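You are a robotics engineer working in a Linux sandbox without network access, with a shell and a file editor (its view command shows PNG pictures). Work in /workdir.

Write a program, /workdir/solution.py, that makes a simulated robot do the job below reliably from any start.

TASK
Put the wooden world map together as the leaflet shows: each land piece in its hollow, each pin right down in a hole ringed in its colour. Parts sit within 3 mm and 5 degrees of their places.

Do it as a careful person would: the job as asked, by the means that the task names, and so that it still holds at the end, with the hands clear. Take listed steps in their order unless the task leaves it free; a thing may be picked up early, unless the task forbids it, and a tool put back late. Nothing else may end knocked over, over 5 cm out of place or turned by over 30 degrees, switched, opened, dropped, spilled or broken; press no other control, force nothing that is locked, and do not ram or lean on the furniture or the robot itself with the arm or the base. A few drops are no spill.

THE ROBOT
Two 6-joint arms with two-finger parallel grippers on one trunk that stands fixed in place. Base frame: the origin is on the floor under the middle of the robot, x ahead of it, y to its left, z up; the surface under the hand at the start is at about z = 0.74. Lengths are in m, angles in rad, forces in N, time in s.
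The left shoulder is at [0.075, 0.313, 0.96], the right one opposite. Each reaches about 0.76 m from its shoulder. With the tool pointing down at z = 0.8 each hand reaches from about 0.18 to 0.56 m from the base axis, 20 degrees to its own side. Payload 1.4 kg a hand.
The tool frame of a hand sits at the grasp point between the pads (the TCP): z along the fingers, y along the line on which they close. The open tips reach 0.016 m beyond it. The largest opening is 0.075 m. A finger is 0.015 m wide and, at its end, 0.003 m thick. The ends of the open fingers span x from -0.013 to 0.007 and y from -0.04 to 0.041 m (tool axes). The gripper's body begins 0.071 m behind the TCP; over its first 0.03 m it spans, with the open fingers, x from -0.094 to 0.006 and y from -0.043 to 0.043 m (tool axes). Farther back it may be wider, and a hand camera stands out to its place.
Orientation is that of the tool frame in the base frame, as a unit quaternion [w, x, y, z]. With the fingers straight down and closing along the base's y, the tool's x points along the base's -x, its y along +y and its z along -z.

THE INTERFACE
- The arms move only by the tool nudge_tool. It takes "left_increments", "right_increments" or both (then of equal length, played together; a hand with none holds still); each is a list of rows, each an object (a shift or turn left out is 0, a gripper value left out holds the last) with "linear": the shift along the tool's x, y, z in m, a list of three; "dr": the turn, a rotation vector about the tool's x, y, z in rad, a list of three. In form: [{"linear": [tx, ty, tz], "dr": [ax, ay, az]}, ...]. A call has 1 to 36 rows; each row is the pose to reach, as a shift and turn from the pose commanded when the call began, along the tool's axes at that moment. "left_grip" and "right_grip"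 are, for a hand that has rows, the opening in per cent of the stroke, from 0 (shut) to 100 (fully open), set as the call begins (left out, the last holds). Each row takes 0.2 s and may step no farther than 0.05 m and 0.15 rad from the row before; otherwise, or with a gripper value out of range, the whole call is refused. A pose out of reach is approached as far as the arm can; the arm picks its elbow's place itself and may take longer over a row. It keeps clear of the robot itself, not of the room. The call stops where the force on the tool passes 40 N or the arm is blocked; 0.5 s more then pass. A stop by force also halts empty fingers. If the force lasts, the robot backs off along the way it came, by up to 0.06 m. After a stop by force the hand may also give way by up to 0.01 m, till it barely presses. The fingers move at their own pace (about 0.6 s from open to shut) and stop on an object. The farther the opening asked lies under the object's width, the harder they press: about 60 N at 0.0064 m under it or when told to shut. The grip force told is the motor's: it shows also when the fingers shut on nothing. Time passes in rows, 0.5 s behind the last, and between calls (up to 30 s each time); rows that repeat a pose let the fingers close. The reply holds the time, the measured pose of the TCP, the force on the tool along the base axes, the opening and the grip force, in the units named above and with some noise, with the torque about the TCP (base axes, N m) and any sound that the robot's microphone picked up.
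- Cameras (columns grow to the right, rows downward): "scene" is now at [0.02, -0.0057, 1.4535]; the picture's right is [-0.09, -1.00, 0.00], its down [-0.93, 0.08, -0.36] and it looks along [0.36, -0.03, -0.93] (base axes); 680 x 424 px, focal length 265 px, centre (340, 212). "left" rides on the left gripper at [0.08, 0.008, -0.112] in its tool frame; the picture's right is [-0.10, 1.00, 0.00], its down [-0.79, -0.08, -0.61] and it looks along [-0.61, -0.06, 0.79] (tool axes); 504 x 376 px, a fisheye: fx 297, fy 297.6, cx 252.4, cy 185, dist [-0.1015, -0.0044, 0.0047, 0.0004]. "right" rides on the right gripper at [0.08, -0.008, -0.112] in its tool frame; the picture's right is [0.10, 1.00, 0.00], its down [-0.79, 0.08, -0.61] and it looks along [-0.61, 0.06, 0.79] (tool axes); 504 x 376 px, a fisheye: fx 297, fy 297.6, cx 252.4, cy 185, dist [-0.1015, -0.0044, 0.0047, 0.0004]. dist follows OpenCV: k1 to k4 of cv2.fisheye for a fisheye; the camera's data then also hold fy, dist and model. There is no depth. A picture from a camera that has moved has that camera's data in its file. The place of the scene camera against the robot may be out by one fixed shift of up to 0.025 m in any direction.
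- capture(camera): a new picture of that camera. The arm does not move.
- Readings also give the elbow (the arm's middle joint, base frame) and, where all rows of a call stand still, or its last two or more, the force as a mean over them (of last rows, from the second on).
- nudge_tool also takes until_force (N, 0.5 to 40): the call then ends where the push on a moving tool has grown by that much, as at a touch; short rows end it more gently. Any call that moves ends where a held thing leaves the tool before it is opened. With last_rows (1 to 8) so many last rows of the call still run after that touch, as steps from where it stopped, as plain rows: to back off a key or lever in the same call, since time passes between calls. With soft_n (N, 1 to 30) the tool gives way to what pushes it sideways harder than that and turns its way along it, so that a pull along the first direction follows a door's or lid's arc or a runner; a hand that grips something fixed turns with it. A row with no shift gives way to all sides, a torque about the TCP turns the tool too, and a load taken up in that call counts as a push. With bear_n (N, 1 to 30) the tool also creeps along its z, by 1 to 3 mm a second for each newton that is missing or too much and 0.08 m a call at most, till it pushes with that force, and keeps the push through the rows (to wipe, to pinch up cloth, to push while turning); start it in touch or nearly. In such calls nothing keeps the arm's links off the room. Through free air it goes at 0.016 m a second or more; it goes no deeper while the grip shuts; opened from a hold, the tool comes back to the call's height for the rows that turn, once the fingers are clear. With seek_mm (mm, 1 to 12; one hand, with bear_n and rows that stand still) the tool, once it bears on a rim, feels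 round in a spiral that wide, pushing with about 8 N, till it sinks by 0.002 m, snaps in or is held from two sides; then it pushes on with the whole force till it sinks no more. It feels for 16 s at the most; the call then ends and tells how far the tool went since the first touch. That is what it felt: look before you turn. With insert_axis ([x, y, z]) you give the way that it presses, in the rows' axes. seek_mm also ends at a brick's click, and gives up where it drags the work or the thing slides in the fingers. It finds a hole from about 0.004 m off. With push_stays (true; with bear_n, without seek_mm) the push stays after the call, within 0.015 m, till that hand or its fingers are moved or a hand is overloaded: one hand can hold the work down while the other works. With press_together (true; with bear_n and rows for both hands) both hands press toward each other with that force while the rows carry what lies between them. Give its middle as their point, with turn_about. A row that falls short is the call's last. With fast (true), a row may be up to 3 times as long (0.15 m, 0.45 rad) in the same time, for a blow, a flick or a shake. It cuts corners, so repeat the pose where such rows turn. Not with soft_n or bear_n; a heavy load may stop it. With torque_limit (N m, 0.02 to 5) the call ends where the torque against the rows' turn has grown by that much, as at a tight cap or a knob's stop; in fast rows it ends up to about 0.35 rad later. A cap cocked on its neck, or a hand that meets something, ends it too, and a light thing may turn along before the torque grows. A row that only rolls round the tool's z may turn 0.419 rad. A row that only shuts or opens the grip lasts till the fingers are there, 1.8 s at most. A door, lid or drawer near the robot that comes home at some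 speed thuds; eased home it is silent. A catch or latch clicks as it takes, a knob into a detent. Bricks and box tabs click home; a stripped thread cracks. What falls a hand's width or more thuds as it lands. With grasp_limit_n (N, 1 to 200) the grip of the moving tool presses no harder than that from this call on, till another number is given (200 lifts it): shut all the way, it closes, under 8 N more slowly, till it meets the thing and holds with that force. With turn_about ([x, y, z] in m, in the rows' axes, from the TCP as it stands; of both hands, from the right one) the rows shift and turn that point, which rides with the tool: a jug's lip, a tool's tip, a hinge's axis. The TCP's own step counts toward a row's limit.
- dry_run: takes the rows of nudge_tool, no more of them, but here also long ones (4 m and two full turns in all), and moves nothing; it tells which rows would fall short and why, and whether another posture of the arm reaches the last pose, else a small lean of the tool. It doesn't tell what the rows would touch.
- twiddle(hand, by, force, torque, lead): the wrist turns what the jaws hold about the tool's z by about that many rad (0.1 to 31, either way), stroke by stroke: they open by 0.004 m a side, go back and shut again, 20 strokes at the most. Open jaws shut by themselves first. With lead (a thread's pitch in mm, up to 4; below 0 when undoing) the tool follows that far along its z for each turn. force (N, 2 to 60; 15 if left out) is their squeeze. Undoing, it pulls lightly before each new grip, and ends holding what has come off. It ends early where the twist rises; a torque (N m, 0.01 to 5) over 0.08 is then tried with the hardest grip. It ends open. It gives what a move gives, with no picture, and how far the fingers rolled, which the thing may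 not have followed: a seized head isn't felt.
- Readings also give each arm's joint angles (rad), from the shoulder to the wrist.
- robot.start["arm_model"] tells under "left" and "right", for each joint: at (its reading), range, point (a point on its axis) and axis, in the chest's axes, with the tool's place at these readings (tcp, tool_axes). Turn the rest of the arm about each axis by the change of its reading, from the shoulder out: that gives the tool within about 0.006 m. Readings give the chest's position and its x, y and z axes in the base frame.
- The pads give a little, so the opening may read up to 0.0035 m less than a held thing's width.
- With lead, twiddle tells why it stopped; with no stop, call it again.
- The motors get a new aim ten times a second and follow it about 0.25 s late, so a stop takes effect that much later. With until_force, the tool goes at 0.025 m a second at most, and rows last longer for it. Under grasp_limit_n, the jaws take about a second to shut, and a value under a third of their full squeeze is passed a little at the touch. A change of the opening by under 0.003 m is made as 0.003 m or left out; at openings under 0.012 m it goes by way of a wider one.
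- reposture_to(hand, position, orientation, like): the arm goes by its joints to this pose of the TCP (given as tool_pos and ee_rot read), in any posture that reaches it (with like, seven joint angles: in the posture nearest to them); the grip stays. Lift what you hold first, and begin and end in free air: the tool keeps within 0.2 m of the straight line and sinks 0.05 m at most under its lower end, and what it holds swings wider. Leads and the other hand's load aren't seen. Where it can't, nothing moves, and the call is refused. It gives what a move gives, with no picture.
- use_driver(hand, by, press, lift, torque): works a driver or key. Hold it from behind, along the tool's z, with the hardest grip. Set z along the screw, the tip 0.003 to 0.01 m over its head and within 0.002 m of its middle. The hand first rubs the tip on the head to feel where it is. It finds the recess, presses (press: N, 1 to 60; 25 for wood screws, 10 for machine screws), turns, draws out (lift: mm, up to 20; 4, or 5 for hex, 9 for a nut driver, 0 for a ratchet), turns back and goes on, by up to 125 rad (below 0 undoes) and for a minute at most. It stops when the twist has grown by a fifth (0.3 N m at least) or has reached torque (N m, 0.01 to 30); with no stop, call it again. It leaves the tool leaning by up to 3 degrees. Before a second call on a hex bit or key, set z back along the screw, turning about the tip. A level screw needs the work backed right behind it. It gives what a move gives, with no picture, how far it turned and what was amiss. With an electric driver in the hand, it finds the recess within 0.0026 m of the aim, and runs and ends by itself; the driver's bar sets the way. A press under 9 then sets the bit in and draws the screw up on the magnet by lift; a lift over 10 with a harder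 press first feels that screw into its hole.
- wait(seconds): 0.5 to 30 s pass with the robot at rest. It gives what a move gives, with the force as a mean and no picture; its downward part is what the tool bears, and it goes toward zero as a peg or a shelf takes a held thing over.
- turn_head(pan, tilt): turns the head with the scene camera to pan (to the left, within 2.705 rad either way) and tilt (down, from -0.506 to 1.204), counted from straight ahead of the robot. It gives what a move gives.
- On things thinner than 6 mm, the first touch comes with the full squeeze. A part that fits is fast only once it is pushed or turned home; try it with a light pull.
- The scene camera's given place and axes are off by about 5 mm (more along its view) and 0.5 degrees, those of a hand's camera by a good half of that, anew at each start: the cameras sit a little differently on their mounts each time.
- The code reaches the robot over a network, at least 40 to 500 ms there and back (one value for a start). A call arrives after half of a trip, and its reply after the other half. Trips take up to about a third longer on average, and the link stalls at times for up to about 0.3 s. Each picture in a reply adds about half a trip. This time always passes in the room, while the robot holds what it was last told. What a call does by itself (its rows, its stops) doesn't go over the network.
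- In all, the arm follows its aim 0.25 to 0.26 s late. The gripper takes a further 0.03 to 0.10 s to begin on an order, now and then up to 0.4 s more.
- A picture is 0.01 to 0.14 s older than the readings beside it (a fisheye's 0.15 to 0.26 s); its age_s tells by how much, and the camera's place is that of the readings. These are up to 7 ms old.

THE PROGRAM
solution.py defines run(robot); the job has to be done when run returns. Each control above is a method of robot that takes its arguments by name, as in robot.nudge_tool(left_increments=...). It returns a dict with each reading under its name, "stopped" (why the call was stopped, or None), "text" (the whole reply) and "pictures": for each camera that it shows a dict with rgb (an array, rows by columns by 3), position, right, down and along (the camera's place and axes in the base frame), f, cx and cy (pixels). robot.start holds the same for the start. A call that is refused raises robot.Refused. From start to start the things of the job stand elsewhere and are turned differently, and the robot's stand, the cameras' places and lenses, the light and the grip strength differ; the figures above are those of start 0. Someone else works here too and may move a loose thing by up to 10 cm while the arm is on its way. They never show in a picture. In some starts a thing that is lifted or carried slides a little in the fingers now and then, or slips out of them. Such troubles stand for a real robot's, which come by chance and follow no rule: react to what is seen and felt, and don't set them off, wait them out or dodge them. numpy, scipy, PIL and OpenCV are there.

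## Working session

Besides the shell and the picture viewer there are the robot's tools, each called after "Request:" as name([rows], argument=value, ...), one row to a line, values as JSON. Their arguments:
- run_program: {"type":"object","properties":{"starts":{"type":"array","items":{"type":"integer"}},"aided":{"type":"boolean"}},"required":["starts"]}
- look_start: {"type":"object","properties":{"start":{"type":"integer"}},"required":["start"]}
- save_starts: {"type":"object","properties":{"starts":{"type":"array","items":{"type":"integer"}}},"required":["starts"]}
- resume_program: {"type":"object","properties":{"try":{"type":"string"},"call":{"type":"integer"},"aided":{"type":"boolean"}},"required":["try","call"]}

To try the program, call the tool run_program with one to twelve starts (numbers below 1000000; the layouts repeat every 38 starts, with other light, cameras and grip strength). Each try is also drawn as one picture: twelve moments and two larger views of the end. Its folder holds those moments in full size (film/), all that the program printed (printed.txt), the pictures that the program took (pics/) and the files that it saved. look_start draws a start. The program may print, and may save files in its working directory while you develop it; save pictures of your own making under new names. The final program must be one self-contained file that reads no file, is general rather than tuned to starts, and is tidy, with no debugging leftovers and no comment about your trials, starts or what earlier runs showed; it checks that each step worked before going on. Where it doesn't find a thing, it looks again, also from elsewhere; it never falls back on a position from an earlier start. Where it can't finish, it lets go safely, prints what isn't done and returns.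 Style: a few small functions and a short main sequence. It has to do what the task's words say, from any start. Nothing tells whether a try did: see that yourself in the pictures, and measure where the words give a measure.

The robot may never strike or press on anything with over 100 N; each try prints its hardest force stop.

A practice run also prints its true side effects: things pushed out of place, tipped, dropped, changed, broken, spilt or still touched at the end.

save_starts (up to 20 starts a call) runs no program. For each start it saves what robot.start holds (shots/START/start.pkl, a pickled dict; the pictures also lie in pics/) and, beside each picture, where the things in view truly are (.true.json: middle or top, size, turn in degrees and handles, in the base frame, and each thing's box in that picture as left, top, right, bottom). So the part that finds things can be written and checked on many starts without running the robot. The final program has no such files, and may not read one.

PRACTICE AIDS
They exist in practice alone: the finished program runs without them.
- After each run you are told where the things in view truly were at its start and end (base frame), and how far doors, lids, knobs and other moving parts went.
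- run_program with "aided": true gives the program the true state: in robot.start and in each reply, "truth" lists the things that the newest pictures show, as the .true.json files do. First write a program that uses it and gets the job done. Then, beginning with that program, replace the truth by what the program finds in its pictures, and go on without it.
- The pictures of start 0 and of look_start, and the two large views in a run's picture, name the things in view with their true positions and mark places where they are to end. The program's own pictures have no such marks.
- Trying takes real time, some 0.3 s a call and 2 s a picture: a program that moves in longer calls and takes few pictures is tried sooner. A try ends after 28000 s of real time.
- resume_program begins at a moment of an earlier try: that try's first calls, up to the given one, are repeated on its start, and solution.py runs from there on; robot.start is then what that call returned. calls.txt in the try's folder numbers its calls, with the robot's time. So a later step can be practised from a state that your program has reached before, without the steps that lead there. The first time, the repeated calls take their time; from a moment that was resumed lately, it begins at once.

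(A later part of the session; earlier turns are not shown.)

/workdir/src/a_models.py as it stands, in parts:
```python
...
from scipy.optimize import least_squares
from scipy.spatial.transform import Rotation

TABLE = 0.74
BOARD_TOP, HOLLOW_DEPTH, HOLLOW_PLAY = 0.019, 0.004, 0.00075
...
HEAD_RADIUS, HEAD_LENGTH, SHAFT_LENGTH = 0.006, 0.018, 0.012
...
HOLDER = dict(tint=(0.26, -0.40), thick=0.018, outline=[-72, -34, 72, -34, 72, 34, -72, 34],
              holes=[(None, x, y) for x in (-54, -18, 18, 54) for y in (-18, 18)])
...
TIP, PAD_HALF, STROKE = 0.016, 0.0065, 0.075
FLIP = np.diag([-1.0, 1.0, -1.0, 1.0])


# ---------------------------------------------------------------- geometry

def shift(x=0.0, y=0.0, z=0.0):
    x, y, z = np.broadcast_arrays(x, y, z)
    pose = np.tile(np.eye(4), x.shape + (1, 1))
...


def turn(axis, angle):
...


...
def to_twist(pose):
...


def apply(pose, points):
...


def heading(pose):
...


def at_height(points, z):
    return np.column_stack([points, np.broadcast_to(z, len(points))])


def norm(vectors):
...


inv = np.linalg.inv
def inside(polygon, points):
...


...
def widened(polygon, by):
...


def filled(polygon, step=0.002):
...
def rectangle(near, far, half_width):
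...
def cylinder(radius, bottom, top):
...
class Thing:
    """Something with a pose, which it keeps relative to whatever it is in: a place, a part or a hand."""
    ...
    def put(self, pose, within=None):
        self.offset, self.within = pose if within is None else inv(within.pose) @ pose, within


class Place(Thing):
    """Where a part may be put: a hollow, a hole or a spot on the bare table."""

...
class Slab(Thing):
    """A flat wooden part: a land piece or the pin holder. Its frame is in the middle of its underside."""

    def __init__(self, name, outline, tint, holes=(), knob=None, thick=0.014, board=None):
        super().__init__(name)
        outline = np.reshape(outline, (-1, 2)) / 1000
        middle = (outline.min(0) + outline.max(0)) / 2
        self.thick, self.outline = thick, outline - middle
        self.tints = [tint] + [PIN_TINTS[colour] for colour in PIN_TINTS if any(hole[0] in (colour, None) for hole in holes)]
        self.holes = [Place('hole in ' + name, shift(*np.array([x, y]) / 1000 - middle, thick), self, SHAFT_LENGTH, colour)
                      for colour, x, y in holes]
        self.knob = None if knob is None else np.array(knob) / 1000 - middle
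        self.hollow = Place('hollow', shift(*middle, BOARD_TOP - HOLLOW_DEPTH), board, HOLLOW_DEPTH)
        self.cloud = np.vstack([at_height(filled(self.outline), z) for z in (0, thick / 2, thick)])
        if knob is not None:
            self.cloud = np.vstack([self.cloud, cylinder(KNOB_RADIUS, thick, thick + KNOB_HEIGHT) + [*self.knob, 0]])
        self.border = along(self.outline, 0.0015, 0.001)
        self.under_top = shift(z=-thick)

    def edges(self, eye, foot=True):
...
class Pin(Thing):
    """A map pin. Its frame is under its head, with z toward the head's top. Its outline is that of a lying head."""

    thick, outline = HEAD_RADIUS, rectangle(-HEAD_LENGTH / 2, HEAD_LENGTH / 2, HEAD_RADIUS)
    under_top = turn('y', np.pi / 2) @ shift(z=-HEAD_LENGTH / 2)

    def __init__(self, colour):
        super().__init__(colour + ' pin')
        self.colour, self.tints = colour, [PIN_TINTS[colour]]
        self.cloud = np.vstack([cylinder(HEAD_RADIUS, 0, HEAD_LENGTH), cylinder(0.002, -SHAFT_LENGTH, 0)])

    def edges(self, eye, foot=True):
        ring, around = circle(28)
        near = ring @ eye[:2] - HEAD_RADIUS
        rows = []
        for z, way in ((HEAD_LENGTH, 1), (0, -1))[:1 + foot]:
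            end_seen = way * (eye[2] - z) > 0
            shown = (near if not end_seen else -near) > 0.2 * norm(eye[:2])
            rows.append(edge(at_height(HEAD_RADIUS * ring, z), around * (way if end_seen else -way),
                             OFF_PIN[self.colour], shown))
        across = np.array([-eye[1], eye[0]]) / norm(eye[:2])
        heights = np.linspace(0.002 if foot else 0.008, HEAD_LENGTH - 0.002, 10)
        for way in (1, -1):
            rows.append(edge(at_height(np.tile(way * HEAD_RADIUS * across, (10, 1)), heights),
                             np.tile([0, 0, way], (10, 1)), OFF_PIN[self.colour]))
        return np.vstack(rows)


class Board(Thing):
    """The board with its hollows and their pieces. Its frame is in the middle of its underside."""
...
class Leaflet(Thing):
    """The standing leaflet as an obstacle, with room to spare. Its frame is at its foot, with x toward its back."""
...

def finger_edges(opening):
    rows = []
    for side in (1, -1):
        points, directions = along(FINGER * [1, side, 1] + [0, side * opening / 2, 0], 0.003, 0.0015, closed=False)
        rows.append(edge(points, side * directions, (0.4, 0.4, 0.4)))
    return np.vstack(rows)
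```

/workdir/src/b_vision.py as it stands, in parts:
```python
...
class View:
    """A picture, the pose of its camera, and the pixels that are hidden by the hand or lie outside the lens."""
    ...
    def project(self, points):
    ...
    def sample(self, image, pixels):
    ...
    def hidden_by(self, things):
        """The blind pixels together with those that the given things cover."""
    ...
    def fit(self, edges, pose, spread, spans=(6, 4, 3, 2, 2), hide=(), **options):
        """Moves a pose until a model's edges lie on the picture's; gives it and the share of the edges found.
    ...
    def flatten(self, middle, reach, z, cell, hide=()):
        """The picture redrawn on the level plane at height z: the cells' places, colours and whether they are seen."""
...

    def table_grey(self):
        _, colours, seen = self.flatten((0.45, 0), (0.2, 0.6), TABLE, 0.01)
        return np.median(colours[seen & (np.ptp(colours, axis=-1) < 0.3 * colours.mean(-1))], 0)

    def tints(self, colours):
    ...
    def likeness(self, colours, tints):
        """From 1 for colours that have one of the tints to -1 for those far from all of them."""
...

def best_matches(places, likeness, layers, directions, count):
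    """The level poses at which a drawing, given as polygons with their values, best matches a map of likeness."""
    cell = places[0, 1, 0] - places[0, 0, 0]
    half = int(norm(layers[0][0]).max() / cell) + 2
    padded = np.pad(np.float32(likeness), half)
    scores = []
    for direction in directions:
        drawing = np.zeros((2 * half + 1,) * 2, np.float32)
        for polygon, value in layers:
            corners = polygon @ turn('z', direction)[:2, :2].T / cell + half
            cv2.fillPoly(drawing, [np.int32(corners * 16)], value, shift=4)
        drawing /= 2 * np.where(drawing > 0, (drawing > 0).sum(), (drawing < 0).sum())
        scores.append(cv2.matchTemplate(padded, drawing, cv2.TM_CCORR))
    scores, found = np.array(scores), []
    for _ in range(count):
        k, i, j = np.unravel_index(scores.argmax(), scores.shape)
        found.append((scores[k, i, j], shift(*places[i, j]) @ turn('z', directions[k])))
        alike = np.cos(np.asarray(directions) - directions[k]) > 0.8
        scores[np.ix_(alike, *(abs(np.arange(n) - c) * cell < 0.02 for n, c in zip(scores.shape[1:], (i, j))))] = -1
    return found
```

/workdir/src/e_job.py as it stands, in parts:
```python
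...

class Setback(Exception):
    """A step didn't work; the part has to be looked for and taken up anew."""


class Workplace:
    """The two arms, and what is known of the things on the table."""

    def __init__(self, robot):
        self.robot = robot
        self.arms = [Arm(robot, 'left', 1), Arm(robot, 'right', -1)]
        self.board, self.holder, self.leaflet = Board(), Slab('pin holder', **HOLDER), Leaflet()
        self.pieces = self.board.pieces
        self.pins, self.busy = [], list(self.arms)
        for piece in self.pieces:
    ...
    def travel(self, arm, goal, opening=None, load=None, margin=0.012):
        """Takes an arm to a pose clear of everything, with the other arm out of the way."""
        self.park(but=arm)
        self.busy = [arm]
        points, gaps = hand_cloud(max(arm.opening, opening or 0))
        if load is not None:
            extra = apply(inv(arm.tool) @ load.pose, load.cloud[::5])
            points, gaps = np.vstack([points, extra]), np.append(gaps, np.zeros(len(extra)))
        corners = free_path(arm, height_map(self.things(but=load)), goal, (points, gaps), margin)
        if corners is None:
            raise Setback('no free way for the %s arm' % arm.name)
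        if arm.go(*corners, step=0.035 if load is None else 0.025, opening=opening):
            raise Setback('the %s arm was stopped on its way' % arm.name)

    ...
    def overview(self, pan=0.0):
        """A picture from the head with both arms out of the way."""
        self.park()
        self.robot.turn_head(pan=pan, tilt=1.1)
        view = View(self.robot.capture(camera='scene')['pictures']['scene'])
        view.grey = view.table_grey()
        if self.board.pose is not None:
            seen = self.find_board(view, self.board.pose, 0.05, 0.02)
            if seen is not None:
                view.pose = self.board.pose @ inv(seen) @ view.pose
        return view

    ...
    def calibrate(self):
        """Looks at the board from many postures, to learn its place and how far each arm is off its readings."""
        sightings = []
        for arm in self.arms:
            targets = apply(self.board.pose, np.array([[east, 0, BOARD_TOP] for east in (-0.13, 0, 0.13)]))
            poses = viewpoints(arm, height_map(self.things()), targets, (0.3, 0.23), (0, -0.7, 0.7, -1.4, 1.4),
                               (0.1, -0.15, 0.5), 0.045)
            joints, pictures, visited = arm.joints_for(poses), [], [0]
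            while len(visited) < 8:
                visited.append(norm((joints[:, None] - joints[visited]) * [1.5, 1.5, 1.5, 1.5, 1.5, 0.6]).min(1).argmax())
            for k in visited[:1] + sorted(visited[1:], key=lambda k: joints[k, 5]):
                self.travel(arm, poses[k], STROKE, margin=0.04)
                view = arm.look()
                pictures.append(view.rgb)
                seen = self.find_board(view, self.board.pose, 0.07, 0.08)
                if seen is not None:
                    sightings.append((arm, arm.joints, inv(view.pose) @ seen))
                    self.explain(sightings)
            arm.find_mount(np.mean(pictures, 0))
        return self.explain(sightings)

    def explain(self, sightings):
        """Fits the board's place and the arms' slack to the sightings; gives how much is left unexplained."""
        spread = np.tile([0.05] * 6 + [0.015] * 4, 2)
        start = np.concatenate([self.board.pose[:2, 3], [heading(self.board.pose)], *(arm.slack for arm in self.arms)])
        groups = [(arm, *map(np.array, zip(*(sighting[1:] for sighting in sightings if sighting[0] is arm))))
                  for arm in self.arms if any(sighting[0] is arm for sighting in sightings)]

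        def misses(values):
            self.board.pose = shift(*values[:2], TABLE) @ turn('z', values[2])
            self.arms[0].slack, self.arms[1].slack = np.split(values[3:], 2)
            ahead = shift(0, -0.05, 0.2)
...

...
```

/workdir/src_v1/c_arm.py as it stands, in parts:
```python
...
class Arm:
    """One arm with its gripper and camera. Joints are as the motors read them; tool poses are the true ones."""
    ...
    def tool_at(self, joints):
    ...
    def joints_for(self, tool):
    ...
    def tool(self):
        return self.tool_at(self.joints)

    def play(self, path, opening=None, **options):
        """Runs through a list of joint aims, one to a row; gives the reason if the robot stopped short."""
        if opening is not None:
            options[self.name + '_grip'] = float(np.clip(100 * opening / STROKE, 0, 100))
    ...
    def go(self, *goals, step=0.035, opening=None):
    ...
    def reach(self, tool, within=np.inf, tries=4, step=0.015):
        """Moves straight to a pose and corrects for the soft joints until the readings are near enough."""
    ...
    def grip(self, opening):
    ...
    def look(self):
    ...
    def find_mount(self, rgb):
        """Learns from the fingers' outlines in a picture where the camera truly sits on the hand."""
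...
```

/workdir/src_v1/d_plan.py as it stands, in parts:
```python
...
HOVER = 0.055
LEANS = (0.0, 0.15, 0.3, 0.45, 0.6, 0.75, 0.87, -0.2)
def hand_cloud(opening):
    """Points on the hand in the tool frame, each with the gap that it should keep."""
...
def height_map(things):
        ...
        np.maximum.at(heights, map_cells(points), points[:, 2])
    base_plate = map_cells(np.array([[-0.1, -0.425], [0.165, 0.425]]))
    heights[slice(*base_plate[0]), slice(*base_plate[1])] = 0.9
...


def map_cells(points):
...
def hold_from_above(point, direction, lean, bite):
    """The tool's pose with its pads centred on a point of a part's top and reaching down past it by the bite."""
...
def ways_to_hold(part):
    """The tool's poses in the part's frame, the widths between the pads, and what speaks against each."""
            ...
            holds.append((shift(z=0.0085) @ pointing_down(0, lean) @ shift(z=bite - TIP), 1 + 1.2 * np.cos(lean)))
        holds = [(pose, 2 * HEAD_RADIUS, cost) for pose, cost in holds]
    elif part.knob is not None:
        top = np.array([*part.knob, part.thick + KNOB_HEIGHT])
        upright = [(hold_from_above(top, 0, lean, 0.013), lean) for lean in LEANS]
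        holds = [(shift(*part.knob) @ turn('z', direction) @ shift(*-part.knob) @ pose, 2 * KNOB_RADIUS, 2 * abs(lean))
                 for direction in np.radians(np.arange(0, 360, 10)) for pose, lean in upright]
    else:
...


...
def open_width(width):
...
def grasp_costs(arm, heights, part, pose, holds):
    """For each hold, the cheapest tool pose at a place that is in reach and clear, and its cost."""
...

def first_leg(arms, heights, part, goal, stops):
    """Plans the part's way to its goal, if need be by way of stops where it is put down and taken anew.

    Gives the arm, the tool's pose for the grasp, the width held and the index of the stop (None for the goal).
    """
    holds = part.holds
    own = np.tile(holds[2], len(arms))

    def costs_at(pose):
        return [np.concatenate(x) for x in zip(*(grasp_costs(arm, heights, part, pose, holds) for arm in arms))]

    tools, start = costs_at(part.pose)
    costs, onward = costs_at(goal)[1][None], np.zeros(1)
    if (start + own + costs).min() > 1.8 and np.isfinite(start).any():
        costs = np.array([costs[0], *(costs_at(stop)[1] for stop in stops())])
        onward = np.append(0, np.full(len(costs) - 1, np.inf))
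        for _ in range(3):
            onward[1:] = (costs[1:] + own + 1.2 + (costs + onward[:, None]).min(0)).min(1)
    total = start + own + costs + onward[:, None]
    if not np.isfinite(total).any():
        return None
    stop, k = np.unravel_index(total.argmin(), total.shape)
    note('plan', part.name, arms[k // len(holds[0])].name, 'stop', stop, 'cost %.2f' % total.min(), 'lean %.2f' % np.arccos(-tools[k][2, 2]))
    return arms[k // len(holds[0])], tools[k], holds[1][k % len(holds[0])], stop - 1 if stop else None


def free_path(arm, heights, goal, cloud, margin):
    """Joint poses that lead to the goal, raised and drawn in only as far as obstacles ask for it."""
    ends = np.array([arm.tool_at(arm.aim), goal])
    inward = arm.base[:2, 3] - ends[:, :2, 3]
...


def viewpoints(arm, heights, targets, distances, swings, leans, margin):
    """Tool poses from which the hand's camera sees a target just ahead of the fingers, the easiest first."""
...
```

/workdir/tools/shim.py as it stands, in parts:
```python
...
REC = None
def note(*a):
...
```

```bash
cd /workdir && python - <<'EOF'
s=open('src/a_models.py').read()
s=s.replace('''        self.offset, self.within = pose if within is None else inv(within.pose) @ pose, within
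''','''        self.offset, self.within = pose if within is None else inv(within.pose) @ pose, within

    def is_in(self, other):
        return self is other or isinstance(self.within, Thing) and self.within.is_in(other) or self.within is other
''')
s=s.replace('''        self.under_top = shift(z=-thick)
''','''        self.under_top, self.marks = shift(z=-thick), at_height(self.outline, 0)
''')
s=s.replace('''    under_top = turn('y', np.pi / 2) @ shift(z=-HEAD_LENGTH / 2)
''','''    under_top = turn('y', np.pi / 2) @ shift(z=-HEAD_LENGTH / 2)
    marks = np.array([[0, 0, 0], [0, 0, -SHAFT_LENGTH]])
''')
s=s.replace('''def at_height(points, z):''','''def levelled(pose, z=TABLE):
    return shift(*pose[:2, 3], z) @ turn('z', heading(pose))


def at_height(points, z):''')
s=s.replace('''def finger_edges(opening):''','''def misfit(part, pose):
    """How far the part's marks lie from where they would be at the given pose, along the base's axes."""
    return apply(part.pose, part.marks) - apply(pose, part.marks)


def finger_edges(opening):''')
s=s.replace("FLIP = np.diag","BASE_PLATE = np.array([[-0.1, -0.425], [0.165, -0.425], [0.165, 0.425], [-0.1, 0.425]])\nFLIP = np.diag")
open('src/a_models.py','w').write(s)

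s=open('src/b_vision.py').read()
s=s.replace('''        alike = np.cos(np.asarray(directions) - directions[k]) > 0.8
        scores[np.ix_(alike, *(abs(np.arange(n) - c) * cell < 0.02 for n, c in zip(scores.shape[1:], (i, j))))] = -1''',
'''        alike = np.cos(np.asarray(directions) - directions[k]) > 0.8
        scores[np.ix_(alike, *(abs(np.arange(n) - c) < 0.7 * half for n, c in zip(scores.shape[1:], (i, j))))] = -1''')
s=s.replace('''

def best_matches(''','''
    def streak(self, pin_pose):
        """How plainly a thin streak shows where a pin with this pose would have its shaft."""
        across = np.cross(pin_pose[:3, 2], self.pose[:3, 3] - pin_pose[:3, 3])
        shaft = apply(pin_pose, np.outer(np.linspace(-0.004, -0.01, 7), [0, 0, 1]))
        pixels = self.project(shaft[:, None] + np.outer([-0.0037, -0.001, 0, 0.001, 0.0037], across / norm(across)))
        colours = np.log(self.sample(self.rgb, pixels) + 5)
        middle, flanks = colours[:, 1:4], colours[:, ::4]
        beyond = np.maximum(middle - flanks.max(1, keepdims=True), flanks.min(1, keepdims=True) - middle)
        return np.maximum(beyond, 0).max(1).mean() if not self.sample(self.blind, pixels).any() else np.nan


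def best_matches(''')
open('src/b_vision.py','w').write(s)

s=open('src/c_arm.py').read()
s=s.replace('''        return self.tool_at(self.joints)

''','''        return self.tool_at(self.joints)

    pose = tool

''')
open('src/c_arm.py','w').write(s)

s=open('src/d_plan.py').read()
s=s.replace("base_plate = map_cells(np.array([[-0.1, -0.425], [0.165, 0.425]]))","base_plate = map_cells(BASE_PLATE[::2])")
s=s.replace('''        holds = [(pose, 2 * HEAD_RADIUS, cost) for pose, cost in holds]
''','''        holds = [(pose, 2 * HEAD_RADIUS, cost) for pose, cost in holds]
        lying = shift(z=(HEAD_LENGTH - SHAFT_LENGTH) / 2) @ turn('y', np.pi / 2)
        holds += [(lying @ turn('z', direction) @ hold_from_above(np.array([aside, 0, HEAD_RADIUS]), 0, lean, 0.0106),
                   HEAD_LENGTH + SHAFT_LENGTH, 2 - 100 * aside + 2 * abs(lean))
                  for direction in (np.pi / 2, -np.pi / 2) for aside in (0, -0.003, -0.005) for lean in LEANS]
''')
a=s.index('def first_leg'); b=s.index('def free_path')
s=s[:a]+'''def first_leg(arms, heights, part, goal, stops):
    """Plans the part's way to its goal, if need be by way of stops where it is put down and taken anew.

    Gives the arm, the tool's pose for the grasp, the width held and the place to go to.
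    """
    holds = part.holds
    own = np.tile(holds[2], len(arms))

    def costs_at(pose):
        return [np.concatenate(x) for x in zip(*(grasp_costs(arm, heights, part, pose, holds) for arm in arms))]

    tools, start = costs_at(part.pose)
    places, costs, onward = [goal], costs_at(goal.pose)[1][None], np.zeros(1)
    if (start + own + costs).min() > 1.8 and np.isfinite(start).any():
        places += stops()
        costs = np.array([costs[0], *(costs_at(place.pose)[1] for place in places[1:])])
        onward = np.append(0, np.full(len(costs) - 1, np.inf))
        tolls = np.array([1.2 + 0.5 * (place.colour != goal.colour) for place in places[1:]])
        for _ in range(3):
            onward[1:] = tolls + (costs[1:] + own + (costs + onward[:, None]).min(0)).min(1)
    total = start + own + costs + onward[:, None]
    if not np.isfinite(total).any():
        raise Setback('no way to take the %s to its place' % part.name)
    stop, k = np.unravel_index(total.argmin(), total.shape)
    note('plan', part.name, arms[k // len(holds[0])].name, 'to', places[stop].name, places[stop].pose[:2, 3], 'cost %.2f' % total.min(), 'hold', k % len(holds[0]), 'lean %.2f' % np.arccos(-tools[k][2, 2]))
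    return arms[k // len(holds[0])], tools[k], holds[1][k % len(holds[0])], places[stop]


'''+s[b:]
open('src/d_plan.py','w').write(s)

s=open('src/a_models.py').read()
s=s.replace('''

# ---------------------------------------------------------------- geometry
''','''

class Setback(Exception):
    """A step didn't work; the part has to be looked for and taken up anew."""


# ---------------------------------------------------------------- geometry
''')
open('src/a_models.py','w').write(s)
EOF
cat > src/e_work.py <<'EOF'


# ---------------------------------------------------------------- the workplace

class Workplace:
    """The two arms, and what is known of the things on the table."""

    def __init__(self, robot):
        self.robot = robot
        self.arms = [Arm(robot, 'left', 1), Arm(robot, 'right', -1)]
        self.board, self.holder, self.leaflet = Board(), Slab('pin holder', **HOLDER), Leaflet()
        self.pieces = self.board.pieces
        self.holes = [hole for piece in self.pieces for hole in piece.holes]
        self.pins = [Pin(hole.colour) for hole in self.holes]
        self.unparked, self.head_error, self.head_doubt, self.not_table = list(self.arms), np.eye(4), 0.0, None
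        for part in self.pieces + self.pins:
            part.holds = ways_to_hold(part)

    def things(self, but=False):
        """Everything whose pose is known, but for a thing and what is in it."""
        things = [self.board, self.leaflet, self.holder, *self.pieces, *self.pins]
        return [thing for thing in things if thing.pose is not None and not thing.is_in(but)]

    def part_in(self, place):
        return next((part for part in self.pieces + self.pins if part.within is place), None)

    def stops(self, part, toward):
        """Places where a part can wait on its way: free holes for a pin, and spots of bare table."""
        taken = np.vstack([self.not_table, *(apply(thing.pose, thing.cloud[::7])[:, :2] for thing in self.things(but=part))])
        spots = np.mgrid[0.22:0.62:0.02, -0.6:0.61:0.02].reshape(2, -1).T
        spots = spots[KDTree(taken).query(spots)[0] > norm(part.cloud[:, :2]).max() + 0.025]
        chosen = []
        for spot in sorted(spots, key=lambda spot: norm(spot - part.pose[:2, 3]) + 1.5 * norm(spot - toward[:2])):
            if len(chosen) < 16 and all(norm(spot - other) > 0.055 for other in chosen):
                chosen.append(spot)
        places = [Place('spot on the table', shift(*spot, TABLE + part.thick) @ turn('z', direction) @ part.under_top)
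                  for spot in chosen for direction in np.radians(np.arange(0, 360, 45))]
        holes = [hole for hole in self.holes if hole.is_in(self.board)] + self.holder.holes if isinstance(part, Pin) else []
        return places + [hole for hole in holes if hole.pose is not None and self.part_in(hole) is None]

    # ------------------------------------------------------------ moving about

    def travel(self, arm, goal, opening=None, margin=0.012):
        """Takes an arm to a pose clear of everything, with the other arm out of the way."""
        self.park(but=arm)
        self.unparked = [arm]
        points, gaps = hand_cloud(max(arm.opening, opening or 0))
        load = self.part_in(arm)
        if load is not None:
            extra = apply(load.offset, load.cloud[::5])
            points, gaps = np.vstack([points, extra]), np.append(gaps, np.zeros(len(extra)))
        corners = free_path(arm, height_map(self.things(but=arm)), goal, (points, gaps), margin)
        if corners is None:
            raise Setback('no free way for the %s arm' % arm.name)
        arm.go(*corners, step=0.035 if load is None else 0.025, opening=opening)

    def park(self, but=None):
        for arm in [arm for arm in self.unparked if arm is not but]:
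            others, self.unparked = [other for other in self.unparked if other is not arm], []
            try:
                self.travel(arm, arm.tool_at(np.array([1.7 * arm.side, -0.15, 1.9, 1.3, 0, 0])), margin=0.04)
            except Setback:
                self.unparked = others + [arm]
                raise
            self.unparked = others

    def views_of(self, point):
        """Pictures of a point from a hand's camera, each from another side."""
        arms = [arm for arm in self.arms if self.part_in(arm)] or self.arms
        arm = min(arms, key=lambda arm: norm(arm.base[:2, 3] - point[:2]))
        load = self.part_in(arm)
        for swings in ((0,), (0.6, 1.2), (-0.6, -1.2)):
            poses = viewpoints(arm, height_map(self.things(but=arm)), [point], (0.22, 0.26, 0.3), swings, LEANS, 0.04)
            if len(poses):
                self.travel(arm, poses[0], None if load else STROKE, margin=0.03)
                yield arm.look()

    # ------------------------------------------------------------ getting the bearings

    def survey(self, pan=0.0):
        """Finds the board, the leaflet and the loose wooden parts roughly, in a picture from the head."""
        self.park()
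        self.robot.turn_head(pan=pan, tilt=1.1)
        view = View(self.robot.capture(camera='scene')['pictures']['scene'])
        view.pose, view.grey = self.head_error @ view.pose, view.table_grey()
        seen = find_board(view, self.board, (0.4, 0), 0.3, np.radians(np.arange(0, 360, 4)), 0.01)
        if seen is None:
            raise Setback('the board is not to be seen')
        if self.board.pose is None or norm(apply(seen, self.board.cloud) - apply(self.board.pose, self.board.cloud)).max() > self.head_doubt:
            self.board.put(levelled(seen))
        correction = self.board.pose @ inv(seen)
        view.pose, self.head_error, self.head_doubt = correction @ view.pose, correction @ self.head_error, 0.015
        self.leaflet.put(find_leaflet(view, self.board))
        plate = Thing('base plate', np.eye(4))
        plate.cloud = at_height(filled(BASE_PLATE, 0.003), 0.86)
        loose = [slab for slab in [*self.pieces, self.holder] if slab.within is None]
        share_out(view, loose, [plate, self.board, self.leaflet])
        places, colours, _ = view.flatten((0.4, 0), (0.35, 0.8), TABLE, 0.01)
        grey = (norm(view.tints(colours)) < 0.1) & (abs(np.log(colours / view.grey + 0.01).mean(-1) + 0.2) < 0.5)
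        covered = view.sample(cv2.dilate(view.hidden_by(loose), np.ones((5, 5))), view.project(places)) > 0
        self.not_table = places[~grey & ~covered][:, :2]
        note('survey', [(t.name[:5], t.pose[:2, 3].round(3).tolist()) for t in self.things()])
        return view

    def calibrate(self):
        """Looks at the board from many postures, to learn its place and how far each arm is off its readings."""
        sightings = []
        for arm in self.arms:
            targets = apply(self.board.pose, np.array([[east, 0, BOARD_TOP] for east in (-0.13, 0, 0.13)]))
            poses = viewpoints(arm, height_map(self.things()), targets, (0.3, 0.23), (0, -0.7, 0.7, -1.4, 1.4),
                               (0.1, -0.15, 0.5), 0.045)
            joints, pictures, greys, visited = arm.joints_for(poses), [], [], [0]
            while len(visited) < 8:
                visited.append(norm((joints[:, None] - joints[visited]) * [1.5, 1.5, 1.5, 1.5, 1.5, 0.6]).min(1).argmax())
            for k in visited[:1] + sorted(visited[1:], key=lambda k: joints[k, 5]):
                self.travel(arm, poses[k], STROKE, margin=0.04)
                view = arm.look()
                pictures.append(view.rgb)
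                greys.append(view.table_grey(self.things()))
                seen = find_board(view, self.board, self.board.pose[:2, 3], 0.07,
                                  heading(self.board.pose) + np.radians(np.arange(-9, 10, 3)), 0.08)
                if seen is not None:
                    sightings.append((arm, arm.joints, inv(view.pose) @ seen))
                    self.explain(sightings)
            arm.find_mount(np.mean(pictures, 0))
            arm.grey = np.exp(np.log(greys).mean(0))
            note('grey', np.log(np.array(greys) / arm.grey)[:, ::2] - np.log(np.array(greys) / arm.grey)[:, 1:2], arm.grey)
        self.head_doubt = 0.05
        enough = all(sum(sighting[0] is arm for sighting in sightings) >= 5 for arm in self.arms)
        if not enough or self.explain(sightings) > 2:
            raise Setback("the pictures of the board don't agree")

    def explain(self, sightings):
        """Fits the board's place and the arms' slack to the sightings; gives how much is left unexplained."""
        spread = np.tile([0.05] * 6 + [0.015] * 4, 2)
        start = np.concatenate([self.board.pose[:2, 3], [heading(self.board.pose)], *(arm.slack for arm in self.arms)])
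        groups = [(arm, *map(np.array, zip(*(sighting[1:] for sighting in sightings if sighting[0] is arm))))
                  for arm in self.arms if any(sighting[0] is arm for sighting in sightings)]

        def misses(values):
            self.board.put(shift(*values[:2], TABLE) @ turn('z', values[2]))
            self.arms[0].slack, self.arms[1].slack = np.split(values[3:], 2)
            ahead = shift(0, -0.05, 0.2)
            off = [to_twist(inv(ahead) @ seen @ inv(self.board.pose) @ arm.tool_at(joints) @ arm.mount @ ahead)
                   for arm, joints, seen in groups]
            return np.append(np.vstack(off) / ([0.001] * 3 + [0.005] * 3), values[3:] / spread)

        left = misses(least_squares(misses, start, loss='soft_l1', x_scale=0.01).x)
        if len(sightings) > 14: note('explain', np.sqrt(np.mean(left[:-len(spread)] ** 2)))
        return np.sqrt(np.mean(left[:-len(spread)] ** 2))

    # ------------------------------------------------------------ finding things with a hand's camera

    def refresh(self, view, thing, spread=None):
        """Corrects the pose of a thing, and first of what it is in, by a picture; tells whether it was there."""
        if not isinstance(thing, Thing):
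            return True
        if not self.refresh(view, thing.within):
            return False
        if isinstance(thing, Place):
            return True
        pose, usual, spans = expectation(thing)
        hide = [] if isinstance(thing, Pin) else [
            part for part in self.things() if part is not thing and (isinstance(part, Pin) or part.within in self.arms)]
        pose, share = view.fit(thing.edges, pose, spread or usual, spans, hide, foot=thing.within is None)
        note('  refresh %s %.2f' % (thing.name, share), to_twist(inv(thing.pose) @ pose) * 1000)
        if share < 0.55 or isinstance(thing, Pin) and not view.shows_colour(thing, pose):
            return False
        thing.put(pose, thing.within)
        return True

    def recognise(self, view, thing, point):
        """Searches a picture round a point for a thing, wherever and however it may lie there."""
        if thing is self.board:
            seen = find_board(view, thing, point[:2], 0.13, heading(thing.pose) + np.radians(np.arange(-45, 46, 3)), 0.02)
            if seen is not None:
                thing.put(seen)
            return seen is not None
        if isinstance(thing, Pin) and self.holder.pose is not None and norm(self.holder.pose[:2, 3] - point[:2]) < 0.08:
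            if self.recognise(view, self.holder, point) and thing.within in self.holder.holes:
                return True
        others = [other for other in self.things(but=thing) if other is not self.leaflet]
        hide = [other for other in [*self.pins, *self.holes] if other.pose is not None and other is not thing]
        pose = find_loose(view, thing, point, height_map(others), hide if isinstance(thing, Pin) else ())
        if pose is None:
            return False
        if thing is self.holder and thing.pose is not None and pose[:2, 0] @ thing.pose[:2, 0] < 0:
            pose = pose @ turn('z', np.pi)
        thing.put(pose)
        if thing is self.holder:
            self.count_pins(view)
        return True

    def count_pins(self, view):
        """Notes which pin stands in which hole of the holder."""
        for hole in self.holder.holes:
            known = self.part_in(hole)
            if view.sample(view.blind, view.project(apply(hole.pose, self.pins[0].cloud))[None]).mean() > 0.3:
                continue
            if known is not None and not view.shows_colour(known, hole.pose):
                known.put(None)
            for pin in self.pins:
                if pin.pose is None and self.part_in(hole) is None and view.shows_colour(pin, hole.pose):
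                    pin.put(hole.pose, hole)
        note('pins', [self.part_in(hole) and self.part_in(hole).colour for hole in self.holder.holes])

    def places_to_look(self, thing):
        """Where a thing was last, then where the head sees it, then all over the table; and how many looks each gets."""
        last = None if thing.pose is None else thing.pose[:3, 3]
        if last is not None:
            yield last, 2
        if isinstance(thing, Pin):
            thing.put(None)
        for pan in (0, 0.5, -0.5):
            view = self.survey(pan)
            if isinstance(thing, Pin):
                found = view.matches(thing, (0.45, 0), (0.3, 0.7), TABLE, 8, self.things(but=thing))
                points = [pose[:3, 3] for score, pose in found if score > 0.1 and in_reach(pose)][:2]
                yield from ((point, 2) for point in points + [self.holder.pose[:3, 3]] * (self.holder.pose is not None))
            elif thing.pose is not None:
                yield thing.pose[:3, 3], 2
        sweep = at_height(np.mgrid[0.24:0.65:0.19, -0.63:0.64:0.18].reshape(2, -1).T, TABLE)
        for point in sweep if last is None else sorted(sweep, key=lambda point: norm(point - last)):
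            yield point, 1

    def locate(self, thing):
        """Finds a thing with a hand's camera; tells whether it did."""
        if isinstance(thing.within, Place):
            for _ in range(2):
                if any(self.refresh(view, thing) for view in itertools.islice(self.views_of(thing.pose[:3, 3]), 1)):
                    return True
                self.locate(self.board if thing.is_in(self.board) else thing.within.within)
                if thing.pose is None:
                    break
            thing.put(thing.pose)
        for point, looks in self.places_to_look(thing):
            if any(self.recognise(view, thing, point) for view in itertools.islice(self.views_of(point), looks)):
                return True
        thing.put(None)
        return False
EOF
rm src/e_job.py
cat > src/bb_find.py <<'EOF'


def in_reach(pose):
    return np.hypot(pose[0, 3] - 0.06, abs(pose[1, 3]) - 0.3) < 0.78


def find_board(view, board, middle, reach, directions, tilt):
    places, colours, seen = view.flatten(middle, reach + np.array([0.16, 0.26]), TABLE + BOARD_TOP, 0.003)
    warmth = (colours[..., 0] - colours[..., 2]) / (colours.sum(-1) + 20)
    layers = [(widened(board.outline, 0.02), -1), (board.outline, 1), *((hollow, -1) for hollow in board.hollows.values())]
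    spans = (5, 4, 3, 2, 2) if view.fisheye is None else (16, 12, 8, 6, 4, 3, 2, 2)
    best = 0.6, None
    for _, pose in best_matches(places, seen * np.clip((-0.07 - warmth) / 0.05, -1, 1), layers, directions, 3):
        pose, share = view.fit(board.edges, pose @ shift(z=-BOARD_TOP), [0.03] * 3 + [tilt, tilt, 0.1], spans)
        best = max(best, (share, pose), key=lambda entry: entry[0])
    note('board share %.2f' % best[0])
    return best[1]


def find_leaflet(view, board):
    """The leaflet's pose, from the white strip along its foot."""
    places, colours, seen = view.flatten((0.62, 0), (0.3, 0.58), TABLE, 0.003, [board])
    white = np.where(seen, np.clip(((colours / view.grey).min(-1) - 1.3) / 0.15, -1, 1), -1)
    layers = [(rectangle(-0.02, 0.04, 0.24), -1), (rectangle(0, 0.04, 0.213), 1)]
    score, pose = best_matches(places, white, layers, np.radians(np.arange(-45, 46, 1.5)), 1)[0]
    if score < 0.5:
        raise Setback('the leaflet is not to be seen')
    return pose


def share_out(view, slabs, hide):
    """Gives each slab its best match in a picture of the whole table, the surest first and no two on one spot."""
    matches = [(score, pose, slab) for slab in slabs for score, pose in view.matches(slab, (0.45, 0), (0.33, 0.75), TABLE, 40, hide)
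               if score > 0.3 and in_reach(pose)]
    found = []
    for slab in slabs:
        slab.put(None)
    for _, pose, slab in sorted(matches, key=lambda match: -match[0]):
        if slab not in found and all(inside(widened(other.outline, 0.003), apply(inv(other.pose) @ pose, slab.cloud[::5])).mean() < 0.15
                                     for other in found):
            slab.put(pose)
            found.append(slab)


def expectation(thing):
    """Where a thing is expected, how far it may be from there along and about its axes, and the search's spans."""
    far, near = (10, 8, 6, 4, 3, 2, 2), (4, 3, 2, 2)
    if isinstance(thing, Board):
        return levelled(thing.pose), [0.004] * 3 + [0.01] * 3, far
    if isinstance(thing.within, Place):
        if isinstance(thing, Pin):
            return thing.pose, [0.0004, 0.0004, 0.001, 0.02, 0.02, 0.01], near
        return thing.pose, [0.0006, 0.0006, 0.0002, 0.002, 0.002, 0.01], near
    if thing.within is not None:
        return thing.pose, [0.002] * 3 + [0.02] * 3, (6,) + near
    if isinstance(thing, Pin):
        return thing.pose, [0.0015, 0.004, 0.004, 0.15, 0.02, 0.01], far
    return thing.pose, [0.004] * 3 + [0.008, 0.008, 0.05], far


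def find_loose(view, part, point, heights, hide):
    """The pose of a part that lies near a point, on the table or on other things; None if it isn't to be seen."""
    around = heights[map_cells(point + at_height(filled(rectangle(-0.11, 0.11, 0.11), 0.01), 0))]
    best = 0.65, None
    for level in [TABLE] + [TABLE + BOARD_TOP + 0.003] * bool((around > TABLE + 0.015).any()):
        slant, loose = (0.008, 0.003) if level == TABLE else (0.15, 0.008)
        spread = [loose, 0.005, 0.005, 0.2, 2 * slant, 0.01] if isinstance(part, Pin) else [0.006, 0.006, loose, slant, slant, 0.1]
        for score, pose in view.matches(part, point[:2], 0.11, level, 6, hide):
            if score < 0.3:
                break
            pose, share = view.fit(part.edges, pose, spread, (8, 6, 4, 3, 2, 2))
            cloud = apply(pose, part.cloud)
            gap = np.percentile(cloud[:, 2] - heights[map_cells(cloud)], 6)
            note('  candidate %s level %.3f score %.2f share %.2f gap %.1f' % (part.name, level, score, share, gap * 1000), pose[:3, 3] * 1000)
            if share > best[0] + 0.1 * (level > TABLE and best[1] is not None) and -0.009 < gap < 0.008:
                best = share, pose
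    if best[1] is None or not isinstance(part, Pin):
        return best[1]
    ends = [best[1], best[1] @ shift(z=HEAD_LENGTH) @ turn('x', np.pi)]
    streaks = [view.streak(end) for end in ends]
    note('  streaks', np.array(streaks) * 100)
    return ends[np.argmax(streaks)] if np.max(streaks) > 2 * np.min(streaks) + 0.015 else None
EOF
mv src/bb_find.py src/c_find.py; mv src/c_arm.py src/d_arm.py; mv src/e_work.py src/f_work.py; mv src/d_plan.py src/e_plan.py
python - <<'EOF'
s=open('/workdir/src/b_vision.py').read()
s=s.replace('''    def table_grey(self):
        _, colours, seen = self.flatten((0.45, 0), (0.2, 0.6), TABLE, 0.01)
''','''    def table_grey(self, hide=()):
        _, colours, seen = self.flatten((0.45, 0), (0.2, 0.6), TABLE, 0.01, hide)
''')
s=s.replace('''    def streak(self''','''    def shows_colour(self, pin, pose):
        """Whether the pin's colour shows where its head would be at this pose."""
        pixels = self.project(apply(pose, cylinder(0.004, 0.003, HEAD_LENGTH - 0.002)))[None]
        seen = self.sample(self.blind, pixels) == 0
        return seen.any() and np.mean(self.likeness(self.sample(self.rgb, pixels)[seen], pin.tints) > 0) > 0.75

    def streak(self''')
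open('/workdir/src/b_vision.py','w').write(s)
s=open('/workdir/src/a_models.py').read()
s=s.replace("from scipy.spatial.transform","from scipy.spatial import KDTree\nfrom scipy.spatial.transform")
open('/workdir/src/a_models.py','w').write(s)
EOF
cat > src/g_job.py <<'EOF'


# ---------------------------------------------------------------- handling the parts

def take(work, arm, part, tool, width):
    """Grasps a part, guided by the hand's camera, and lifts it."""
    planned, hold = part.pose, inv(part.pose) @ tool
    work.travel(arm, shift(z=HOVER) @ tool, open_width(width))
    for height in (0.02, 0):
        if not work.refresh(arm.look(), part) or norm(misfit(part, planned)).max() > 0.015:
            raise Setback('the %s is no longer where it was' % part.name)
        arm.reach(shift(z=height) @ part.pose @ hold, 0.001)
    note('at', to_twist(inv(part.pose @ hold) @ arm.tool) * 1000)
    arm.grip(0)
    note('width %.1f %.1f' % (width * 1000, arm.opening * 1000))
    if not -0.005 < arm.opening - width < 0.003:
        raise Setback('the fingers missed the %s' % part.name)
    work.refresh(arm.look(), part, None if part.within else [0.003] * 3 + [0.02, 0.02, 0.1])
    part.put(part.pose, arm)
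    arm.reach(shift(z=0.04) @ arm.tool)


def pose_for(work, arm, part, place):
    """The part's pose in a place that suits the way it is held."""
    holds = inv(part.offset)[None], np.array([arm.opening])
    tools, costs = grasp_costs(arm, height_map(work.things(but=arm)), part, place.pose, holds)
    if not np.isfinite(costs[0]):
        raise Setback("the %s can't be put into the %s as it is held" % (part.name, place.name))
    return tools[0] @ part.offset


def compare(work, arm, part, place):
    """Measures the held part and its place in one picture; tells whether the place is still there."""
    view = arm.look()
    if not work.refresh(view, part) and not work.refresh(view, part, [0.006] * 3 + [0.2] * 3):
        raise Setback('the %s is not to be seen in the fingers' % part.name)
    return work.refresh(view, place)


def hover(work, arm, part, place):
    """Brings the held part just over its place; gives its pose in the place, relative to that."""
    for _ in range(3):
        turned = inv(place.pose) @ pose_for(work, arm, part, place)
        work.travel(arm, shift(z=place.depth + 0.02) @ place.pose @ turned @ inv(part.offset))
        if compare(work, arm, part, place):
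            return turned
        work.locate(work.board if place.is_in(work.board) else work.holder)
    raise Setback('the %s is not to be seen' % place.name)


def line_up(work, arm, part, place, turned):
    for _ in range(4):
        arm.reach(shift(z=place.depth + 0.004) @ place.pose @ turned @ inv(part.offset), 0.0006)
        if not compare(work, arm, part, place):
            raise Setback('the %s is no longer where it was' % place.name)
        note('lined up', misfit(part, place.pose @ turned).mean(0) * 1000, norm(misfit(part, place.pose @ turned)[:, :2]).max() * 1000)
        if norm(misfit(part, place.pose @ turned)[:, :2]).max() < 0.0008:
            break
EOF
cat > tools/exp3.py <<'EOF'
def setup(robot):
    w=Workplace(robot)
    w.survey(); w.calibrate(); w.survey()
    return w
def rel(arm,part,goal): return to_twist(inv(goal)@part.pose)*1000
def force(arm): return np.array(REC.last[arm.name+'_ft_force'])
def follow(arm,part,poses,**k):
    lag=arm.aim-arm.joints
    return arm.play(arm.joints_for(np.array(poses)@inv(part.offset))+lag*0,**k)
def release(w,arm,part,place):
    arm.play([arm.joints]*2); t=arm.tool; part.put(part.pose,place)
    arm.grip(open_width(arm.opening)); arm.reach(shift(z=HOVER)@t)
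    w.refresh(arm.look(),part,[.002]*3+[.04]*3); note('RESULT',to_twist(part.offset)*1000)
def trial(w,arm,part,place,turned,off,kind):
    line_up(w,arm,part,place,turned)
    goal=place.pose@turned; d=place.depth
    g=shift(*off)@goal
    note('lag',to_twist(inv(arm.tool)@arm.tool_at(arm.aim))*1000,'F',force(arm))
    follow(arm,part,[shift(z=z)@g for z in np.append(np.linspace(d+0.004,d-0.002,4),[d-0.002]*2)])
    note('touch',misfit(part,goal).mean(0)*1000,'F',force(arm))
    if kind=='spiral':
        n=34; P=[shift(0.0045*i/n*np.cos(i*0.9),0.0045*i/n*np.sin(i*0.9),d-0.003)@g@turn('z',0.012*np.sin(i*1.4)) for i in range(n)]
        follow(arm,part,P); note('spiral',misfit(part,goal).mean(0)*1000,'F',force(arm))
    if kind=='seek':
        down=(arm.tool[:3,:3].T@[0,0,-1]).tolist()
        arm.play([arm.aim]*3,bear_n=8,seek_mm=5,insert_axis=down); note('seek',misfit(part,goal).mean(0)*1000,'F',force(arm),REC.last['text'][:400])
        arm.aim=arm.joints
    follow(arm,part,[shift(z=z)@g for z in np.append(np.linspace(d-0.003,-0.006,5),[-0.006]*2)])
    r=misfit(part,goal).mean(0)*1000
    compare(w,arm,part,place)
    m=misfit(part,place.pose@turned)*1000
    note('TRIAL',part.name,kind,np.array(off)*1000,'read',r,'seen',m.mean(0),'zmax %.1f'%m[:,2].max(),'F',force(arm))
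    return m[:,2].mean()<1.8
def lift(arm,place): arm.reach(shift(z=place.depth+0.004)@arm.tool)
def run(robot):
    w=setup(robot)
    w.locate(w.holder)
    rng=np.random.default_rng(0)
    for part in (w.pieces[1],w.pieces[2],'red'):
        if part=='red':
            part=[p for p in w.pins if p.colour=='red' and p.pose is not None][0]; goal=w.pieces[2].holes[0]
        else: goal=part.hollow
        w.locate(part)
        arm,tool,width,place=first_leg(w.arms,height_map(w.things(but=part)),part,goal,lambda:w.stops(part,goal.pose[:3,3]))
        take(w,arm,part,tool,width)
        turned=hover(w,arm,part,place)
        for r,kind in ((0,'straight'),(0,'straight'),(.0015,'spiral'),(.0015,'spiral'),(.0025,'spiral'),(.002,'seek'),(.003,'seek')):
            a=rng.uniform(0,6.28)
            trial(w,arm,part,place,turned,(r*np.cos(a),r*np.sin(a)),kind); lift(arm,place)
        for i in range(4):
            if trial(w,arm,part,place,turned,(0,0),'spiral'): break
            lift(arm,place)
        if isinstance(part,Pin):
            down=(arm.tool[:3,:3].T@[0,0,-1]).tolist()
            for f in (8,20):
                arm.play([arm.aim]*15,bear_n=f); note('bear',f,misfit(part,place.pose@turned).mean(0)*1000,force(arm),REC.last['text'][:300]); compare(w,arm,part,place); note('seen',misfit(part,place.pose@turned).mean(0)*1000)
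                arm.aim=arm.joints
        release(w,arm,part,place)
    w.survey()
EOF
python tools/build.py tools/exp3.py && python -c "import solution"
```

```text
1280 lines
```

Request:
run_program(starts=[1], aided=true)

```text
start 1: the program ran to its end; ended at 131 s after 50 calls; force stops 0; side effects: none; picture: runs/012_start1/film.png
truly, at the start (base frame, m): map board middle [0.382, -0.115, 0.749], turned -96.0 degrees; north america piece middle [0.375, 0.226, 0.756], turned -100.0 degrees; south america piece middle [0.498, 0.358, 0.747], turned -55.0 degrees; greenland piece middle [0.47, 0.168, 0.747], turned 129.0 degrees; africa piece middle [0.419, -0.442, 0.756], turned -77.0 degrees; europe piece middle [0.488, -0.606, 0.747], turned 161.0 degrees; asia piece middle [0.252, -0.447, 0.756], turned -88.0 degrees; australia piece middle [0.533, -0.443, 0.747], turned 180.0 degrees; blue map pin middle [0.556, 0.234, 0.761], turned -62.0 degrees; green map pin middle [0.573, 0.202, 0.761], turned -62.0 degrees; red map pin middle [0.59, 0.17, 0.761], turned -62.0 degrees; yellow map pin middle [0.607, 0.139, 0.761], turned -62.0 degrees; blue map pin middle [0.587, 0.251, 0.761], turned -62.0 degrees; green map pin middle [0.604, 0.219, 0.761], turned -62.0 degrees; red map pin middle [0.621, 0.187, 0.761], turned -62.0 degrees; yellow map pin middle [0.639, 0.156, 0.761], turned -62.0 degrees
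truly, at the end (base frame, m): map board middle [0.382, -0.115, 0.749], turned -96.0 degrees; north america piece middle [0.375, 0.226, 0.756], turned -100.0 degrees; south america piece middle [0.574, 0.382, 0.747], turned -56.0 degrees; greenland piece middle [0.47, 0.168, 0.747], turned 129.0 degrees; africa piece middle [0.419, -0.442, 0.756], turned -77.0 degrees; europe piece middle [0.488, -0.606, 0.747], turned 161.0 degrees; asia piece middle [0.252, -0.447, 0.756], turned -88.0 degrees; australia piece middle [0.533, -0.443, 0.747], turned 180.0 degrees; blue map pin middle [0.556, 0.234, 0.761], turned -62.0 degrees; green map pin middle [0.573, 0.202, 0.761], turned -62.0 degrees; red map pin middle [0.59, 0.17, 0.761], turned -62.0 degrees; yellow map pin middle [0.607, 0.139, 0.761], turned -62.0 degrees; blue map pin middle [0.587, 0.251, 0.761], turned -62.0 degrees; green map pin middle [0.604, 0.219, 0.761], turned -62.0 degrees; red map pin middle [0.621, 0.187, 0.761], turned -62.0 degrees; yellow map pin middle [0.639, 0.156, 0.761], turned -62.0 degrees
02]
   [46 p21 t125]   candidate pin holder level 0.762 score 0.73 share 0.95 gap -8.1 [594.25 206.07 733.18]
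   [46 p21 t125]   candidate pin holder level 0.762 score 0.71 share 0.96 gap -8.1 [594.23 206.06 733.21]
   [46 p21 t125]   candidate pin holder level 0.762 score 0.36 share 0.12 gap 10.2 [569.97 202.83 762.72]
   [46 p21 t125]   candidate pin holder level 0.762 score 0.31 share 0.16 gap 9.5 [587.75 218.68 757.07]
   [46 p21 t125]   candidate pin holder level 0.762 score 0.31 share 0.07 gap 16.2 [573.95 205.53 757.65]
   [46 p21 t125] pins ['yellow', 'yellow', 'red', 'red', 'green', 'green', 'blue', 'blue']
   [48 p22 t128]   candidate South America level 0.740 score 0.82 share 1.00 gap -4.4 [490.73 369.48 735.67]
   [48 p22 t128]   candidate South America level 0.740 score 0.54 share 0.30 gap -8.1 [507.27 389.97 732.07]
   [48 p22 t128]   candidate South America level 0.740 score 0.53 share 0.19 gap -2.7 [512.07 370.57 737.37]
   [48 p22 t128]   candidate South America level 0.740 score 0.46 share 0.28 gap -4.7 [493.65 366.71 735.39]
   [48 p22 t128]   candidate South America level 0.740 score 0.46 share 0.22 gap -7.9 [500.38 390.14 732.17]
   [48 p22 t128]   candidate South America level 0.740 score 0.45 share 0.20 gap 1.0 [511.55 379.14 740.97]
   [48 p22 t128]   candidate South America level 0.762 score 0.68 share 0.99 gap -4.6 [490.68 369.61 735.62]
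   [48 p22 t128]   candidate South America level 0.762 score 0.53 share 0.31 gap 0.1 [509.3  373.86 741.7 ]
   [48 p22 t128]   candidate South America level 0.762 score 0.49 share 0.37 gap -4.3 [502.31 391.32 740.98]
   [48 p22 t128]   candidate South America level 0.762 score 0.43 share 0.20 gap 1.1 [488.89 368.93 743.75]
   [48 p22 t128]   candidate South America level 0.762 score 0.42 share 0.15 gap 0.8 [509.15 382.9  746.35]
   [48 p22 t128]   candidate South America level 0.762 score 0.42 share 0.13 gap 27.1 [463.69 370.78 771.94]
   [48 p22 t128] plan South America left to hollow [ 0.34 -0.03] cost 0.46 hold 40 lean 0.01
   [50 p23 t131]   refresh South America 0.04 [ -1.84  -7.23  -2.49   0.68  -0.16 -13.79]
Traceback (most recent call last):
  File "solution.py", line 1278, in run
    try: _run(REC)
         ~~~~^^^^^
  File "solution.py", line 1236, in run
    take(w,arm,part,tool,width)
    ~~~~^^^^^^^^^^^^^^^^^^^^^^^
  File "solution.py", line 1143, in take
    raise Setback('the %s is no longer where it was' % part.name)
<run_path>.Setback: the South America is no longer where it was
```

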